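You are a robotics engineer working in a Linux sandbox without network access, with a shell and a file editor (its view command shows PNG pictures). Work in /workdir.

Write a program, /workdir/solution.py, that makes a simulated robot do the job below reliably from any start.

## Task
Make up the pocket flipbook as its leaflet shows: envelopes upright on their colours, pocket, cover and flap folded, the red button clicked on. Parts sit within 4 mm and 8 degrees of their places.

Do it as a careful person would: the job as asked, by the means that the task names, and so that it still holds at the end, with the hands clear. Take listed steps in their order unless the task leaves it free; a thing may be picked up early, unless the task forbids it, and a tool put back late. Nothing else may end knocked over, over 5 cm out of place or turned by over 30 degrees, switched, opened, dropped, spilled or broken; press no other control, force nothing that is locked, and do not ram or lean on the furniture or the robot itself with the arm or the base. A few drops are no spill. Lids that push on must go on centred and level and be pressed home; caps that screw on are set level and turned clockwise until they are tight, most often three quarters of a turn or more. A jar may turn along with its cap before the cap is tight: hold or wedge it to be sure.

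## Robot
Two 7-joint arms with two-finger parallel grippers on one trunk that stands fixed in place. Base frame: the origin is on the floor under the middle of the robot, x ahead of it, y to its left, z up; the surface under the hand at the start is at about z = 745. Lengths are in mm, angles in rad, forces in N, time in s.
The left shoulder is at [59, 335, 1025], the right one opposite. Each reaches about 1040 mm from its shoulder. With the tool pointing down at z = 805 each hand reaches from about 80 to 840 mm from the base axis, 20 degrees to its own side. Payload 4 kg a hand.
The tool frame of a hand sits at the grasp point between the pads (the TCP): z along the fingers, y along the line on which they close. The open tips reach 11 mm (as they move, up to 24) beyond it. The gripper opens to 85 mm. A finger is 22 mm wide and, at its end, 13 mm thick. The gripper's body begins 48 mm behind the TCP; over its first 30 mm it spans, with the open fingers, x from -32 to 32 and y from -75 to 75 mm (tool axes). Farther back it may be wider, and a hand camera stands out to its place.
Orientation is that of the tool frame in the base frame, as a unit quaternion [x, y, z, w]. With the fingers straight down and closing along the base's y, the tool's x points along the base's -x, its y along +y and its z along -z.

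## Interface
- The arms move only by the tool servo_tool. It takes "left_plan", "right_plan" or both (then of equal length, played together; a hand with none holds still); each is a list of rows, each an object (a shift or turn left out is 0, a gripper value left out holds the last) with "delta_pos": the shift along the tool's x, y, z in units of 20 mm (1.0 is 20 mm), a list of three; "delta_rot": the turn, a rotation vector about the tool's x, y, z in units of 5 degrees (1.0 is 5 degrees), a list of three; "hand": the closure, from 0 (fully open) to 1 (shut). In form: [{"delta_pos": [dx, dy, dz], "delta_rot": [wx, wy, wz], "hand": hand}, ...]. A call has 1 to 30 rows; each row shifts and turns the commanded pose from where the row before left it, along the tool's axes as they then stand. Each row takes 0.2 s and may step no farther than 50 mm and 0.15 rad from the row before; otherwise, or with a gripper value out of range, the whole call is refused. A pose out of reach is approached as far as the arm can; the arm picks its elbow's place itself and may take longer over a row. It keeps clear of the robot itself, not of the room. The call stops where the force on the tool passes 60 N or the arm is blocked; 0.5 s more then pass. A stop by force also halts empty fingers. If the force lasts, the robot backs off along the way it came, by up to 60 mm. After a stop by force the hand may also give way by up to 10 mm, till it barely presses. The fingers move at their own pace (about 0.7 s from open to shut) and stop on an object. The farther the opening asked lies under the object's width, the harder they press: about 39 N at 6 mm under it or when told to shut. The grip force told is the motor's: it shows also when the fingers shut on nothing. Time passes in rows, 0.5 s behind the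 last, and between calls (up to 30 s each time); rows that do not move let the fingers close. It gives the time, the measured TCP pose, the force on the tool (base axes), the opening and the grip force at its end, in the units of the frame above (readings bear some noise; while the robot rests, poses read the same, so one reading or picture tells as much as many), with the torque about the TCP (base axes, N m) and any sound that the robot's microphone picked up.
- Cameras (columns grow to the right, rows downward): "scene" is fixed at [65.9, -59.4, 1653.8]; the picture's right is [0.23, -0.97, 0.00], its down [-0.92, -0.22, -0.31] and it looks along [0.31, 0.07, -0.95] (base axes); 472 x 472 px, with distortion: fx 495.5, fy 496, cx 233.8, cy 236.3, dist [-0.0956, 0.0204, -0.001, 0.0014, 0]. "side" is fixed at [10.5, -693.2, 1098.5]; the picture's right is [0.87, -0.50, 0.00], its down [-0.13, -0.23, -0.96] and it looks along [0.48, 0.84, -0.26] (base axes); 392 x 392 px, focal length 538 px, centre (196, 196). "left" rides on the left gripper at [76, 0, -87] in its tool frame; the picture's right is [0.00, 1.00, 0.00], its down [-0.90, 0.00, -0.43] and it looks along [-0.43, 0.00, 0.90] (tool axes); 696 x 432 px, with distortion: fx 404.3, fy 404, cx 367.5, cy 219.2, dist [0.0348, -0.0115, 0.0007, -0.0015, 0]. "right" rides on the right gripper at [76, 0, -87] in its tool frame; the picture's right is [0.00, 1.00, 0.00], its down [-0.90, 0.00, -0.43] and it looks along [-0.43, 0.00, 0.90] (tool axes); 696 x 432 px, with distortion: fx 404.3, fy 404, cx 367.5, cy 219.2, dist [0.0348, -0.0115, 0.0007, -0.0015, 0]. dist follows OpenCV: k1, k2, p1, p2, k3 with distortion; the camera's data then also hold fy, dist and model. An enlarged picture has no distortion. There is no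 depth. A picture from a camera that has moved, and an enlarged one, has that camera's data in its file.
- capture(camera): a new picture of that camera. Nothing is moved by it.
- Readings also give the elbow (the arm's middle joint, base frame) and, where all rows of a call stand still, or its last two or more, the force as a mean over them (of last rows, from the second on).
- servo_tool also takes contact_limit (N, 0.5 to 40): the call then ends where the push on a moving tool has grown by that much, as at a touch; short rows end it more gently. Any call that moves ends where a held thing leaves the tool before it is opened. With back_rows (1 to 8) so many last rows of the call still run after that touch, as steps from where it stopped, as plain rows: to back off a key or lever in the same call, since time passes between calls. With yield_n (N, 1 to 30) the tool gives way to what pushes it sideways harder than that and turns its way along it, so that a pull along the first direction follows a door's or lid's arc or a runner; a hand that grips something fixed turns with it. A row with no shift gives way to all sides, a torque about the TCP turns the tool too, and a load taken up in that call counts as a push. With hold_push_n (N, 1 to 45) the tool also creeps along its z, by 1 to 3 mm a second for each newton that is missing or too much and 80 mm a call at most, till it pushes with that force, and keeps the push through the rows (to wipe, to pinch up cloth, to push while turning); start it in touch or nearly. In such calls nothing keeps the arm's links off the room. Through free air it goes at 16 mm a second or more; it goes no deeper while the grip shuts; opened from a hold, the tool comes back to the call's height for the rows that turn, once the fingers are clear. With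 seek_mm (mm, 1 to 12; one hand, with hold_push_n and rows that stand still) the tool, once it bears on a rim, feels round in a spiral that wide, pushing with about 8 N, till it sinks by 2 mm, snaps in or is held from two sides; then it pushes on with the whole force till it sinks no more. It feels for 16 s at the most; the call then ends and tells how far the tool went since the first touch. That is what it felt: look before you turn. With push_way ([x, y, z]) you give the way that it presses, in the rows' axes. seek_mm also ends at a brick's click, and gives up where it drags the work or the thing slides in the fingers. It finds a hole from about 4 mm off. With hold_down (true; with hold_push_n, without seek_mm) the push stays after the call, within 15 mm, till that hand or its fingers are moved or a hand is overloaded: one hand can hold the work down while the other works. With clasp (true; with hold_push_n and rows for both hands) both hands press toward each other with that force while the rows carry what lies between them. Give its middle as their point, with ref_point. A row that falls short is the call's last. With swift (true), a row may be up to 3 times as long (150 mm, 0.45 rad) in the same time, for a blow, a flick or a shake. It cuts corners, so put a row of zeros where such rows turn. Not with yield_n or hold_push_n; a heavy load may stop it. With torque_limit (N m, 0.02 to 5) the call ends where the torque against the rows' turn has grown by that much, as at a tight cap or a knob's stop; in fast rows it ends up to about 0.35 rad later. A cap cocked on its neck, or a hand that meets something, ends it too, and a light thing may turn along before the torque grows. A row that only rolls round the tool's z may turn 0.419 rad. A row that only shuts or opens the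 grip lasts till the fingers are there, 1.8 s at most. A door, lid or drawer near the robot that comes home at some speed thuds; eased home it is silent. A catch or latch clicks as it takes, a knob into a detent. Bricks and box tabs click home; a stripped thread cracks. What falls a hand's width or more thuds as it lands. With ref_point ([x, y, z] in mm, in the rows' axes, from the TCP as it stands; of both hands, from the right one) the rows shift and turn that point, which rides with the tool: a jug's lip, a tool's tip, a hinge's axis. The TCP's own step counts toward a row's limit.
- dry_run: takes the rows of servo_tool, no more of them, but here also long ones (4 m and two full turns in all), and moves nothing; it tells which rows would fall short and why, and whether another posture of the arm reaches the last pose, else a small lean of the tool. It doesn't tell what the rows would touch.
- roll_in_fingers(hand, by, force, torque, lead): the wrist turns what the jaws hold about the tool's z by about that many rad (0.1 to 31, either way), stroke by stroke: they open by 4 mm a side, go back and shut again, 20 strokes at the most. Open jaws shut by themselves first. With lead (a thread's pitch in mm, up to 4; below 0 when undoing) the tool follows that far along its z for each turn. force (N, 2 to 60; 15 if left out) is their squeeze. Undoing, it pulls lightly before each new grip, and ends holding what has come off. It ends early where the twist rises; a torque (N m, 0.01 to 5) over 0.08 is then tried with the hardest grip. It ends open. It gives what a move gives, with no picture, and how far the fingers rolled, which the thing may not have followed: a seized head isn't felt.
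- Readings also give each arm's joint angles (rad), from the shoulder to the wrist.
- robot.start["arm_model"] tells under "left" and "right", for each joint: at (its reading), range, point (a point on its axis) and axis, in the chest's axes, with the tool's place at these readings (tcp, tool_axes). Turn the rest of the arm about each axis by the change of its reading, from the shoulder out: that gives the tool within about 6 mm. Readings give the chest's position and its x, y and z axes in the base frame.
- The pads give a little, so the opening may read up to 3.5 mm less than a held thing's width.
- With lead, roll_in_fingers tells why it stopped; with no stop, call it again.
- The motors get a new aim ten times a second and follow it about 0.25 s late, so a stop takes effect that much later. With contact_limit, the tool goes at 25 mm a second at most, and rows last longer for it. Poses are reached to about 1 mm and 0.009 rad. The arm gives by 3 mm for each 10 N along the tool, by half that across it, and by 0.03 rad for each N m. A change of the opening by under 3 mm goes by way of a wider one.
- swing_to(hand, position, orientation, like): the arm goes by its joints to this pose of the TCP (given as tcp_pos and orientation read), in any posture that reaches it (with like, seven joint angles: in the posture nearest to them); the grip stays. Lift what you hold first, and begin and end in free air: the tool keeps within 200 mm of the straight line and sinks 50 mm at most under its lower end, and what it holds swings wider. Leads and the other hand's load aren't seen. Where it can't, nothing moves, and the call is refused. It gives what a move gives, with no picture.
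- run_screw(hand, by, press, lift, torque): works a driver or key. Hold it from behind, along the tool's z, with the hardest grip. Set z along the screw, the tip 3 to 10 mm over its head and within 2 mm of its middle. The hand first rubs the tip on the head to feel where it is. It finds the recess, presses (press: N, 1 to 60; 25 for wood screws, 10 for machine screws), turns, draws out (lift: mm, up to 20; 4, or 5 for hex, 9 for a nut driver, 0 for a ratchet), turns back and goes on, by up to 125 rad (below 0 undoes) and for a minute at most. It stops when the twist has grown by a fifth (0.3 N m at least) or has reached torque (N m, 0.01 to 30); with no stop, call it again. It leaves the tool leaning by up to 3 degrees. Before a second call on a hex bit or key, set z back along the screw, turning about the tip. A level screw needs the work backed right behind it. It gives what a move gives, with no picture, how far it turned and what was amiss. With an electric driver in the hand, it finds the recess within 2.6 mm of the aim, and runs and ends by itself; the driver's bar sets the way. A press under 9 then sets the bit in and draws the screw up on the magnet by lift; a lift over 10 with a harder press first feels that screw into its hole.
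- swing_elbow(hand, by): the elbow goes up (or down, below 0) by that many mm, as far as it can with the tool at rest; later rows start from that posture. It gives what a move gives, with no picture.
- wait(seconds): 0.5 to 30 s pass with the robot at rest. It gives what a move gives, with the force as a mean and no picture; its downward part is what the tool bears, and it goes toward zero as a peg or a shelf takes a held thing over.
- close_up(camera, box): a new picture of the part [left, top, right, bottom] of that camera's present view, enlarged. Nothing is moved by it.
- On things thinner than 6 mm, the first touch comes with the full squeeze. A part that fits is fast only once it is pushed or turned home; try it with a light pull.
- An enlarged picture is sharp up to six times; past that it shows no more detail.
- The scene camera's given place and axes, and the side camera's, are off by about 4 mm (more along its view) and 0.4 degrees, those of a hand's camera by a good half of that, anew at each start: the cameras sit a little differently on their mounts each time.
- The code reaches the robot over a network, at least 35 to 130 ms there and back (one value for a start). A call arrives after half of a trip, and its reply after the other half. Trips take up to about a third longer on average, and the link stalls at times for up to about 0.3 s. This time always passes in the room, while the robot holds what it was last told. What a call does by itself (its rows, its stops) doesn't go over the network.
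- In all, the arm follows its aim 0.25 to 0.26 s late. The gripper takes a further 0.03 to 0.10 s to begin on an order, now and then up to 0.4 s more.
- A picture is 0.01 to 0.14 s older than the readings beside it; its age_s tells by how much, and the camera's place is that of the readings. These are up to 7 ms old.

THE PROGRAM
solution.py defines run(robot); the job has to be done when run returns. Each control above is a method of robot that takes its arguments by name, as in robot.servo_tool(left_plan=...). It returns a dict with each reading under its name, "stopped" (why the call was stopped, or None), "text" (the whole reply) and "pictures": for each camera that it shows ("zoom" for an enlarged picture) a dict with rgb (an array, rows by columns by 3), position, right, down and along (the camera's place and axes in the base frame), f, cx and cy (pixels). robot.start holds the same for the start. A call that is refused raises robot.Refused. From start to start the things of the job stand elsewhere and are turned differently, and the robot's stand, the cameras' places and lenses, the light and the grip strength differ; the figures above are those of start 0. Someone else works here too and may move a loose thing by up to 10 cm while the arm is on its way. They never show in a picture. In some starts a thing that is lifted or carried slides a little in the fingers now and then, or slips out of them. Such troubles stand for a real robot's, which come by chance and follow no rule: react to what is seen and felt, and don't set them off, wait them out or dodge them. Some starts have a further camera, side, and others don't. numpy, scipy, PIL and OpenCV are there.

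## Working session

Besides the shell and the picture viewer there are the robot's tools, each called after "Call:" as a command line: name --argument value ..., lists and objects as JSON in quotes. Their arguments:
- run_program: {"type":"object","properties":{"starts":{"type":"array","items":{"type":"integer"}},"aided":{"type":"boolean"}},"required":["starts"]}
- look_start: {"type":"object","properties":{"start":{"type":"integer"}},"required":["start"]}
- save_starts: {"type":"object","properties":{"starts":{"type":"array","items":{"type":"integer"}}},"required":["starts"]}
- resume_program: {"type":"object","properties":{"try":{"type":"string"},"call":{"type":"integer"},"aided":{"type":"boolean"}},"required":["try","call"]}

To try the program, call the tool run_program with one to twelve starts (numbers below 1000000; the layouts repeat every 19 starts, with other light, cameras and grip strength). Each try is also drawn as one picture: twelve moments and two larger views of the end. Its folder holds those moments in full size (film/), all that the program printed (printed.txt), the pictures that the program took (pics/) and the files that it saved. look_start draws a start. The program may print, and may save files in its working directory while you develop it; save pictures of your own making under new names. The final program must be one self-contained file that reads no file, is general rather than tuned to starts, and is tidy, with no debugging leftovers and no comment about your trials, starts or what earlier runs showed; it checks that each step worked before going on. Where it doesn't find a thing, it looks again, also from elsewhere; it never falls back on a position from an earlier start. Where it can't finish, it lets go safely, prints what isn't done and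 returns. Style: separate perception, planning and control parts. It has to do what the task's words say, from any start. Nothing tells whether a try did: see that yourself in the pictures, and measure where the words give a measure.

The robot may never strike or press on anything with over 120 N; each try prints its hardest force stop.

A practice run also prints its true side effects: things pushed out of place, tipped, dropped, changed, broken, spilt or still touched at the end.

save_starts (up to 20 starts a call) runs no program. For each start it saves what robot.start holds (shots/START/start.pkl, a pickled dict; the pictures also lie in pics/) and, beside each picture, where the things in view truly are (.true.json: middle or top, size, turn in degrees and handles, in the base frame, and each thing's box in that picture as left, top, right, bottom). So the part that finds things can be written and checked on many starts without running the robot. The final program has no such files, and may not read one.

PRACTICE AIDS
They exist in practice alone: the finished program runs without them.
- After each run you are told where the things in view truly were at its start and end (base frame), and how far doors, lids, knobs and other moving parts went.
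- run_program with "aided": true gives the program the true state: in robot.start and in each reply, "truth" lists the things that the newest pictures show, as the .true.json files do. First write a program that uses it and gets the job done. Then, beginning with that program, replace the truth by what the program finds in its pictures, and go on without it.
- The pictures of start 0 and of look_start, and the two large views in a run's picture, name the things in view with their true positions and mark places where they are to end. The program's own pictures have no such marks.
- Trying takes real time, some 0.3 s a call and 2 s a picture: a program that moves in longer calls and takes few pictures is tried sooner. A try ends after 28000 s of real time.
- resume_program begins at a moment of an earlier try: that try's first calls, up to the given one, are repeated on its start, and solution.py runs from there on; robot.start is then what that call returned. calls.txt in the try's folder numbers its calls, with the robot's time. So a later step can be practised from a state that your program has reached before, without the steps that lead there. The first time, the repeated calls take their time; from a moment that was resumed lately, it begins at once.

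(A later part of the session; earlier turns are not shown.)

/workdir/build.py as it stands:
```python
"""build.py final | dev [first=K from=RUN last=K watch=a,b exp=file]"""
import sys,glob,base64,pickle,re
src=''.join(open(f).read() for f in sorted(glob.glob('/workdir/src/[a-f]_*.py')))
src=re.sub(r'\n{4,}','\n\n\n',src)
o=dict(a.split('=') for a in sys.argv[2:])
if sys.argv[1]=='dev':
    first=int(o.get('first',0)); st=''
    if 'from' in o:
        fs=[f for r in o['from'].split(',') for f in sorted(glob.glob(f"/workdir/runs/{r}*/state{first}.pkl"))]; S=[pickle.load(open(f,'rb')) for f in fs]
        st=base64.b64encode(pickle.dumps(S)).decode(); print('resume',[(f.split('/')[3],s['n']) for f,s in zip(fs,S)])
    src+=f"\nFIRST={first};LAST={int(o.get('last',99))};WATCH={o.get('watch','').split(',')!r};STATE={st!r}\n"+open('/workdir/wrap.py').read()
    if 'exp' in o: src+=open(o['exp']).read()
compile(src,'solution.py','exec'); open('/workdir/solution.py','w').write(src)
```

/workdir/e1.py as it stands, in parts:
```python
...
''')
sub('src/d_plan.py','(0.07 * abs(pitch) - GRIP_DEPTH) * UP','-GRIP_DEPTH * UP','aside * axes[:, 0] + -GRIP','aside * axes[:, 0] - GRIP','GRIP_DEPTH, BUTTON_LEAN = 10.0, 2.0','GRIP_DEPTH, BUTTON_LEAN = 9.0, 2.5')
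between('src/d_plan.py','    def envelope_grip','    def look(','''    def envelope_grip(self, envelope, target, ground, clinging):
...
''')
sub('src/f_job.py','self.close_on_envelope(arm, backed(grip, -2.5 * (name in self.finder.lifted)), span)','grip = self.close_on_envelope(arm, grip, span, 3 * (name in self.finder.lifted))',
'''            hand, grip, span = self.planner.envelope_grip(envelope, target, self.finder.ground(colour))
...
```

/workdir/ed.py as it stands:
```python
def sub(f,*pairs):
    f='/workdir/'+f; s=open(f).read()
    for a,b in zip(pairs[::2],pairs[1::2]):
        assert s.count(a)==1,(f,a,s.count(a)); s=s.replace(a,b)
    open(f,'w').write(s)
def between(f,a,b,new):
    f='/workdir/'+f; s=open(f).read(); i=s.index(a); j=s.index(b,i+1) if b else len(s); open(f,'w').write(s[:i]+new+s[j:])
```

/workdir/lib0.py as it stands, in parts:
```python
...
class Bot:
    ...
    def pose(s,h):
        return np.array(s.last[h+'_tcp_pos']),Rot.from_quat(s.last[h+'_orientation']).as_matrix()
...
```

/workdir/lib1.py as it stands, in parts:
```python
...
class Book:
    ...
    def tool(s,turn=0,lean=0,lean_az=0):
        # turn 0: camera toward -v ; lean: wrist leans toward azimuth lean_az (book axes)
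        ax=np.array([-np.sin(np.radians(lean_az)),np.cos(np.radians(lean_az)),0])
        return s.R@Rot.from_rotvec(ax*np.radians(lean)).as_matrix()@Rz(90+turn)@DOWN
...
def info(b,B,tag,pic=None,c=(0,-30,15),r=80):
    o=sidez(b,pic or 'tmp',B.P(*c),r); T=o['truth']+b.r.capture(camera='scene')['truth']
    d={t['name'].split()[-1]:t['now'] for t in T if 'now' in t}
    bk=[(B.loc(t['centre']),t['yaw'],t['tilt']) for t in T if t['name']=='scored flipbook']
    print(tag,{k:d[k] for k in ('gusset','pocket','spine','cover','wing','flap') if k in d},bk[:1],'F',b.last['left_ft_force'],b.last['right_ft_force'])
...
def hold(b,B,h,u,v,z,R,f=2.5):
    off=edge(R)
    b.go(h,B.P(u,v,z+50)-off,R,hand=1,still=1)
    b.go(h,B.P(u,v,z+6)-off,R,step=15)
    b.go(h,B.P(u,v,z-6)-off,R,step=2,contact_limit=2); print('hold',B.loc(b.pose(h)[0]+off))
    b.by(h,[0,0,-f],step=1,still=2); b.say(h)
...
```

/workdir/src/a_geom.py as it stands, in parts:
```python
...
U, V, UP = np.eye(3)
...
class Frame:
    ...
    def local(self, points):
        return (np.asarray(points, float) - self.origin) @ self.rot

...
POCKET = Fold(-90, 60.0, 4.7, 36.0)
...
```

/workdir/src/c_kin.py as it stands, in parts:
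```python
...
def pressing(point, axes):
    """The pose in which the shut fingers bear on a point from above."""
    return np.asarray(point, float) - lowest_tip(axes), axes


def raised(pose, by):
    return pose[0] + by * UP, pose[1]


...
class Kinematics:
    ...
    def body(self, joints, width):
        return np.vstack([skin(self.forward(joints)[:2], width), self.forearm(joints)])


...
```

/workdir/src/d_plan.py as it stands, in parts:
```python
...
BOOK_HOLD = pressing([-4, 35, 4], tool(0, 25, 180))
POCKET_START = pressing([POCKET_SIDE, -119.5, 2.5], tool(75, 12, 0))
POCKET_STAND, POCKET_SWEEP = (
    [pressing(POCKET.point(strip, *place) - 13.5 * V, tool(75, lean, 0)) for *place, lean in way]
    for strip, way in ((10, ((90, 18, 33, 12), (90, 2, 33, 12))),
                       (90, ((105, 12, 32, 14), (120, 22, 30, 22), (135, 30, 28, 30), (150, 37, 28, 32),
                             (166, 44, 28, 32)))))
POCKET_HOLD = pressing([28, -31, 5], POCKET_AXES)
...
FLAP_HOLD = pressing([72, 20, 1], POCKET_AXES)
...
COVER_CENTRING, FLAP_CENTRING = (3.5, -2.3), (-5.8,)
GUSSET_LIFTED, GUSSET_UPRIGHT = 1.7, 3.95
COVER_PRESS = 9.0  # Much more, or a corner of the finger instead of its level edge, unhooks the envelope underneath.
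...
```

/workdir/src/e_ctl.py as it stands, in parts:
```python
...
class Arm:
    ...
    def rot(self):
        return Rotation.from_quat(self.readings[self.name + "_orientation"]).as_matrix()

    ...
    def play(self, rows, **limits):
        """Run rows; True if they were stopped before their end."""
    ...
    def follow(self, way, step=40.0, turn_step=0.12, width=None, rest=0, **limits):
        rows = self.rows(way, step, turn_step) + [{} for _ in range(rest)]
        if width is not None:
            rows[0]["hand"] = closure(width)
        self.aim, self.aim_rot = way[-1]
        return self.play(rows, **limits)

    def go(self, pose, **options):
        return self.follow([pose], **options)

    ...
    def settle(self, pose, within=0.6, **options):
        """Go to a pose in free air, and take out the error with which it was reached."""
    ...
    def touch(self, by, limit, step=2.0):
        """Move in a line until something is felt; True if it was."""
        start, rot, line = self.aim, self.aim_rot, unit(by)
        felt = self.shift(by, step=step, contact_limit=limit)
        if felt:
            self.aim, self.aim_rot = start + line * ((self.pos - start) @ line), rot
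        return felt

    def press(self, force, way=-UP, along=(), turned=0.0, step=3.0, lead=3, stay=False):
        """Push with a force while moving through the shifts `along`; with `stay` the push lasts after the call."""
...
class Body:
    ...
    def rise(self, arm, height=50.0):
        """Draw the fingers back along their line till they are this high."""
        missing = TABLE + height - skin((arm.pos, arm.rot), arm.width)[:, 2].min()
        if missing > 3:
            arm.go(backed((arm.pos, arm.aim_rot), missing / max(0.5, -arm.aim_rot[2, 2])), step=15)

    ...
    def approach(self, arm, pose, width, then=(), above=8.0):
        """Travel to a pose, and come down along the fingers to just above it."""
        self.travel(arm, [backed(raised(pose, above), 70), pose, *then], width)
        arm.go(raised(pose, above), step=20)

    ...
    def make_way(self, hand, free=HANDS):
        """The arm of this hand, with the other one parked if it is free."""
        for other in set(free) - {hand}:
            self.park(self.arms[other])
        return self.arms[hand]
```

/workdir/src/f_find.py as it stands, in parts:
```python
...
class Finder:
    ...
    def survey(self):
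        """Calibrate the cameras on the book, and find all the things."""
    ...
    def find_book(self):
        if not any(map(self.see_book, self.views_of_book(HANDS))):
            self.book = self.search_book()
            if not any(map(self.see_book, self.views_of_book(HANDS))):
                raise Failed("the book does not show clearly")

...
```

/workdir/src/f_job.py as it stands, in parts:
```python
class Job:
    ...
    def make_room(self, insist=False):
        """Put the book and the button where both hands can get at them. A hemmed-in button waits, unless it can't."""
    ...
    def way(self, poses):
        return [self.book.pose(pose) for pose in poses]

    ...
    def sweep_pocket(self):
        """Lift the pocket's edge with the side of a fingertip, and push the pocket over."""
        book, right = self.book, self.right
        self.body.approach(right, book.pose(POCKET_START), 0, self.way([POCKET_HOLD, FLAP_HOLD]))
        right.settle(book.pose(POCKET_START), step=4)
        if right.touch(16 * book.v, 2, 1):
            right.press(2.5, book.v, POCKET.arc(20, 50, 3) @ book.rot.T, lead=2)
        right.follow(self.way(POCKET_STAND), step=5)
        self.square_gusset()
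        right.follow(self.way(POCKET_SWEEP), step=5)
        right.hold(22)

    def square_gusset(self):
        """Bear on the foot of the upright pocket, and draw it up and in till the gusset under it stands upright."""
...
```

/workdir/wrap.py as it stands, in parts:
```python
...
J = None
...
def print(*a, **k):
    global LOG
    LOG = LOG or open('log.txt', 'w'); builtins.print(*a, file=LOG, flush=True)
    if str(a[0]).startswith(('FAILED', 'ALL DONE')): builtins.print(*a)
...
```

```bash
cd /workdir && grep -A14 "== 6" runs/103_start221/log.txt | head -5; grep "sweep_pocket" runs/103_start221/log.txt | head; echo; grep -h "sweep_pocket<fold_pocket r touch" runs/09*/log.txt | awk '{print $5}' | sort | uniq -c; grep -h -A1 "sweep_pocket<fold_pocket r touch" runs/09[0-9]*/log.txt | grep -v "^--" | grep -v square | head -90 | cut -c1-130
```

```text
== 6 the pocket @call 166 t=289
 168 travel<view_of l grip  [-383.9 -290.2  263.9] F [ 1.  0. -1.] w85.2/0
 170 see button True (587.2,25.2,0.0,h0) err [-0.2 -0.2] -128.0 z4 t0
 172 book True (482.0,-27.2,-108.9,h0) 1.0 err [0.7 0.3] -0.1 z8 t0
 button_place [-84.5  83.7] None
 184 sweep_pocket<fold_pocket r touch True [  32.6 -108.2    3.5] F [-1. -0.  0.] w0.0/24
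 187 sweep_pocket<fold_pocket r press  [ 32.9 -97.9  18.5] F [ 0. -0. -1.] w0.0/24
 190 sweep_pocket<fold_pocket r follow False [ 33.6 -79.5   4.4] F [-1. -1.  0.] w0.0/24
 193 square_gusset<sweep_pocket r touch True [ 32.7 -78.9   0.6] F [ 0. -1. -0.] w0.0/24
 196 square_gusset<sweep_pocket r press  [ 32.8 -69.9   0.8] F [ 2. -5.  1.] w0.0/23
 199 square_gusset<sweep_pocket r press  [ 33.1 -69.2   1. ] F [ 1. -5.  0.] w0.0/24
 202 square_gusset<sweep_pocket r press  [ 32.9 -67.9   2.9] F [ 1. -6.  1.] w0.0/23
 205 square_gusset<sweep_pocket r press  [ 33.1 -67.1   3.8] F [ 2. -4.  0.] w0.0/24
 211 sweep_pocket<fold_pocket r follow False [ 28.3 -28.4  15.7] F [0. 1. 0.] w0.0/23
 214 hold<sweep_pocket r touch True [ 27.6 -28.4   6.6] F [-1.  0.  1.] w0.0/23

      2 False
     38 True
 183 sweep_pocket<fold_pocket r touch True [  33.1 -110.3    2.6] F [-0. -1.  0.] w0.2/34
  FINE sweep_pocket r [33.04, -99.54, 18.18] other [-7.76, 36.23] F [-1.4, -1.4, 0.1]    # fine g10 p40 s0 c4 w0 f22 [-0.  -1.3  0
 221 sweep_pocket<fold_pocket r touch True [  33.  -109.7    1.7] F [ 0.  0. -0.] w0.0/20
  FINE sweep_pocket r [32.45, -98.78, 16.98] other [-7.27, 36.25] F [0.5, -0.6, 0.7]    # fine g9 p41 s0 c4 w1 f22 [ 1. -0.  0.] 0
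 179 sweep_pocket<fold_pocket r touch True [  32.6 -109.5    2.5] F [-1.  0.  0.] w0.0/14
  FINE sweep_pocket r [32.62, -97.48, 18.28] other [-7.15, 34.86] F [0.7, -0.4, 0.4]    # fine g10 p43 s0 c4 w0 f22 [0.6 0.  0. ] 
 203 sweep_pocket<fold_pocket r touch True [  33.2 -109.4    3.1] F [-0. -0. -0.] w0.0/29
  FINE sweep_pocket r [33.72, -97.89, 18.38] other [-7.37, 35.55] F [0.4, -0.6, 0.5]    # fine g10 p41 s0 c4 w0 f22 [ 0.5 -0.   0.
 190 sweep_pocket<fold_pocket r touch True [  32.4 -109.     3.3] F [ 0. -1.  0.] w0.0/25
  FINE sweep_pocket r [32.57, -98.87, 17.68] other [-8.06, 35.75] F [0.7, -0.8, 0.2]    # fine g11 p39 s0 c4 w0 f22 [0.  0.4 0. ] 
 164 sweep_pocket<fold_pocket r touch True [  32.6 -107.3    3.3] F [-0. -1.  0.] w0.0/23
  FINE sweep_pocket r [32.38, -95.85, 18.68] other [-7.32, 35.74] F [-0.8, -1.0, 0.2]    # fine g10 p42 s0 c4 w0 f22 [1.3 2.4 0. ]
 190 sweep_pocket<fold_pocket r touch True [  31.2 -109.6    4.1] F [-0. -1.  0.] w0.0/34
 191 sweep_pocket<fold_pocket r press  [ 31.9 -99.   18.9] F [-1. -1.  1.] w0.0/34
 167 sweep_pocket<fold_pocket r touch True [  32.  -108.5    3.2] F [-1. -1.  0.] w0.0/21
 168 sweep_pocket<fold_pocket r press  [ 31.7 -97.6  19.2] F [ 0. -1.  1.] w0.0/20
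 200 sweep_pocket<fold_pocket r touch True [  33.8 -108.8    2.1] F [ 0. -1. -1.] w0.2/29
 201 sweep_pocket<fold_pocket r press  [ 33.9 -98.5  17.3] F [ 1. -0.  1.] w0.2/28
 190 sweep_pocket<fold_pocket r touch True [  33.3 -109.     2.6] F [ 0.  0. -0.] w0.0/24
 191 sweep_pocket<fold_pocket r press  [ 32.7 -98.7  17.6] F [-1. -2.  0.] w0.0/24
 185 sweep_pocket<fold_pocket r touch True [  32.5 -108.7    3.6] F [-0. -1.  0.] w0.2/28
 186 sweep_pocket<fold_pocket r press  [ 32.3 -97.9  19.1] F [ 0. -1. -1.] w0.2/28
 176 sweep_pocket<fold_pocket r touch True [  33.1 -109.8    3.2] F [-1. -0.  0.] w0.1/28
 177 sweep_pocket<fold_pocket r press  [ 32.9 -99.9  18.2] F [ 0. -1. -0.] w0.1/28
 185 sweep_pocket<fold_pocket r touch True [  33.2 -110.5    2.5] F [-0.  0.  0.] w0.2/19
 186 sweep_pocket<fold_pocket r press  [ 33.4 -99.6  17.7] F [-0. -1. -1.] w0.2/19
 166 sweep_pocket<fold_pocket r touch True [  32.7 -109.8    2.9] F [ 0. -1. -0.] w0.0/31
 167 sweep_pocket<fold_pocket r press  [ 32.2 -98.6  18. ] F [-0. -2.  0.] w0.0/30
 169 sweep_pocket<fold_pocket r touch True [  33.3 -109.8    3. ] F [-1. -1. -0.] w0.0/16
 170 sweep_pocket<fold_pocket r press  [ 33.3 -97.7  18.3] F [-1.  0. -0.] w0.0/16
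 198 sweep_pocket<fold_pocket r touch True [  32.4 -108.     2.6] F [-1. -1.  1.] w0.1/24
 199 sweep_pocket<fold_pocket r press  [ 32.2 -97.2  17.9] F [ 0. -0.  0.] w0.1/24
 170 sweep_pocket<fold_pocket r touch True [  32.5 -108.2    2.8] F [-0. -1. -0.] w0.1/26
 171 sweep_pocket<fold_pocket r press  [ 32.6 -97.4  18.1] F [1. 0. 1.] w0.1/26
 186 sweep_pocket<fold_pocket r touch True [  33.8 -108.7    2.2] F [-0. -1.  0.] w0.0/26
 187 sweep_pocket<fold_pocket r press  [ 33.4 -98.9  16.7] F [-0. -1.  1.] w0.0/26
 176 sweep_pocket<fold_pocket r touch True [  33.5 -108.8    3.2] F [-0. -1.  1.] w0.0/17
 177 sweep_pocket<fold_pocket r press  [ 34.5 -98.   18.7] F [-1. -1. -0.] w0.0/17
 193 sweep_pocket<fold_pocket r touch True [  32.8 -108.6    2.5] F [-0.  0.  0.] w0.0/21
 194 sweep_pocket<fold_pocket r press  [ 32.3 -97.1  17.3] F [ 1. -1.  0.] w0.0/21
 170 sweep_pocket<fold_pocket r touch True [  33.1 -107.9    3.3] F [-1. -1. -0.] w0.0/32
 171 sweep_pocket<fold_pocket r press  [ 32.9 -97.3  18.7] F [-1. -1.  1.] w0.0/33
 185 sweep_pocket<fold_pocket r touch True [  33.5 -108.6    3.1] F [ 2. -0. -1.] w0.1/19
 186 sweep_pocket<fold_pocket r press  [ 33.2 -96.9  18.6] F [-1. -1.  1.] w0.1/19
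 296 sweep_pocket<fold_pocket r touch True [  32.4 -109.1    2.9] F [-0. -1.  1.] w0.0/17
 297 sweep_pocket<fold_pocket r press  [ 31.4 -99.5  17.5] F [-1. -1.  0.] w0.0/17
 252 sweep_pocket<fold_pocket r touch True [  32.7 -109.2    2.4] F [ 0. -0.  1.] w0.0/15
 253 sweep_pocket<fold_pocket r press  [ 32.2 -97.3  17.7] F [ 0. -1. -0.] w0.0/16
 283 sweep_pocket<fold_pocket r touch True [  33.1 -111.4    2.2] F [ 1. -0.  0.] w0.1/31
 284 sweep_pocket<fold_pocket r press  [  32.8 -104.    17.5] F [-1. -3.  2.] w0.1/31
 256 sweep_pocket<fold_pocket r touch True [  32.9 -109.3    3.6] F [ 0. -0. -0.] w0.2/22
 257 sweep_pocket<fold_pocket r press  [ 32.7 -97.9  18.4] F [-0. -1.  1.] w0.2/23
 319 sweep_pocket<fold_pocket r touch True [  33.3 -107.8    2.3] F [-0. -0.  0.] w0.0/17
 320 sweep_pocket<fold_pocket r press  [ 32.9 -97.9  17.2] F [-1. -1.  0.] w0.0/16
 279 sweep_pocket<fold_pocket r touch True [  32.4 -110.3    2.9] F [-0. -0.  1.] w0.1/21
 280 sweep_pocket<fold_pocket r press  [  32.7 -100.2   17.8] F [ 0. -0.  0.] w0.1/21
 337 sweep_pocket<fold_pocket r touch True [  32.3 -109.3    2.1] F [-0. -0.  0.] w0.3/30
 338 sweep_pocket<fold_pocket r press  [  32.  -101.8   18. ] F [ 0. -2.  2.] w0.3/29
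 308 sweep_pocket<fold_pocket r touch True [  32.9 -108.6    3.3] F [ 0.  0. -2.] w0.2/34
 309 sweep_pocket<fold_pocket r press  [ 32.5 -95.6  19.4] F [-1.  0.  0.] w0.2/34
 305 sweep_pocket<fold_pocket r touch True [  32.8 -109.4    2.3] F [-0. -1.  0.] w0.0/16
 306 sweep_pocket<fold_pocket r press  [ 33.4 -99.1  17.8] F [ 0. -1.  1.] w0.0/16
 290 sweep_pocket<fold_pocket r touch True [  32.2 -109.3    1.9] F [ 0.  0. -0.] w0.3/36
 291 sweep_pocket<fold_pocket r press  [ 32.2 -98.4  17.9] F [ 0. -1.  1.] w0.3/36
 296 sweep_pocket<fold_pocket r touch True [  32.5 -107.9    3.1] F [-0. -1.  0.] w0.0/35
 297 sweep_pocket<fold_pocket r press  [ 32.6 -97.4  17.9] F [-0. -1.  0.] w0.0/36
 377 sweep_pocket<fold_pocket r touch True [  33.5 -109.4    2.1] F [-1. -1.  1.] w0.0/25
 378 sweep_pocket<fold_pocket r press  [ 34.1 -99.   17.1] F [-0. -1.  0.] w0.0/25
 283 sweep_pocket<fold_pocket r touch True [  34.  -108.6    3.2] F [-0. -1.  0.] w0.0/31
 284 sweep_pocket<fold_pocket r press  [ 33.1 -96.3  17.9] F [ 0. -1.  1.] w0.0/31
 168 sweep_pocket<fold_pocket r touch True [  32.6 -110.1    3. ] F [ 0. -2. -1.] w0.0/28
 169 sweep_pocket<fold_pocket r press  [ 32.8 -99.7  18.3] F [ 0. -2. -0.] w0.0/28
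 214 sweep_pocket<fold_pocket r touch False [  34.  -103.7    2.7] F [0. 0. 0.] w0.0/28
 215 sweep_pocket<fold_pocket r follow False [ 33.4 -80.    3.4] F [ 1. -0.  0.] w0.0/27
 252 sweep_pocket<fold_pocket r touch False [  34.  -103.6    2.2] F [ 1. -1. -1.] w0.0/28
 253 sweep_pocket<fold_pocket r follow False [ 33.8 -79.1   3. ] F [ 0. -1.  1.] w0.0/28
 177 sweep_pocket<fold_pocket r touch True [  32.7 -109.4    2.8] F [-1. -1. -1.] w0.0/35
 178 sweep_pocket<fold_pocket r press  [ 33.4 -98.9  17.5] F [ 0. -1. -1.] w0.0/34
 169 sweep_pocket<fold_pocket r touch True [  33.2 -109.8    2.9] F [-0.  0. -1.] w0.0/24
 170 sweep_pocket<fold_pocket r press  [ 33.2 -98.8  18.2] F [-1. -1.  0.] w0.0/24
```

```bash
cd /workdir && cat > /tmp/e.py <<'EOF'
from ed import *
sub('src/f_job.py', '''        """Lift the pocket's edge with the side of a fingertip, and push the pocket over."""
        book, right = self.book, self.right
        self.body.approach(right, book.pose(POCKET_START), 0, self.way([POCKET_HOLD, FLAP_HOLD]))
        right.settle(book.pose(POCKET_START), step=4)
        if right.touch(16 * book.v, 2, 1):
            right.press(2.5, book.v, POCKET.arc(20, 50, 3) @ book.rot.T, lead=2)
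        right.follow(self.way(POCKET_STAND), step=5)
        self.square_gusset()
        right.follow(self.way(POCKET_SWEEP), step=5)
        right.hold(22)
''', '''        """Stand the pocket and its gusset up, and push the pocket over."""
        right = self.right
        self.body.approach(right, self.book.pose(POCKET_START), 0, self.way([POCKET_HOLD, FLAP_HOLD]))
        self.lift_pocket()
        right.follow(self.way(POCKET_STAND), step=5)
        self.square_gusset()
        right.follow(self.way(POCKET_SWEEP), step=5)
        right.hold(22)

    def lift_pocket(self):
        """Lift the pocket's edge with the side of a fingertip. An edge too low to be felt is met on the table."""
        book, right, arc = self.book, self.right, (20, 50)
        start = book.pose(POCKET_START)
        right.settle(start, step=4)
        if not right.touch(16 * book.v, 2, 1):
            right.follow([raised((right.aim, right.aim_rot), 5), raised(start, 5)], step=5)
            right.touch(-12 * UP, 1.5)
            right.press(1.5, along=[6 * book.v], step=2, lead=0)
            arc = (7, 32)
        for _ in range(3):
            right.press(2.5, book.v, POCKET.arc(*arc, 3) @ book.rot.T, lead=2)
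            if book.local(right.tip)[1] > POCKET_LIFTED:
                break
            arc = (30, 45)
''')
sub('src/d_plan.py', 'GUSSET_LIFTED, GUSSET_UPRIGHT = 1.7, 3.95', 'POCKET_LIFTED, GUSSET_LIFTED, GUSSET_UPRIGHT = -101.5, 1.7, 3.95')
EOF
PYTHONPATH=. python /tmp/e.py; cat > exp_p.py <<'EOF'
def experiment(J):
    J.finder.survey(); J.make_room(insist=True)
    h = [-1.5, 1.0, 2.5, 4.0, -1.5, 5.5][int(abs(J.body.robot.start['left_joint angles'][0]) * 1000) % 6]
    r = J.right
    J.finder.find_book()
    J.body.approach(J.body.make_way('right'), J.book.pose(pressing([28, -90, 16], tool(75, 0, 0))), 0)
    r.go(J.book.pose(pressing([28, -90, h], tool(75, 0, 0))), step=2); r.play([{}] * 8); info('pressed'); J.body.rise(r); info(f'flat h={h}')
    J.finder.find_book()
    J.body.approach(J.body.make_way("left"), J.book.pose(BOOK_HOLD), 0, above=12)
    J.left.hold(22, 20); J.sweep_pocket(); info('done'); print('ALL DONE')
EOF
python build.py dev watch=lift_pocket,sweep_pocket exp=exp_p.py
```

```text
(no output)
```

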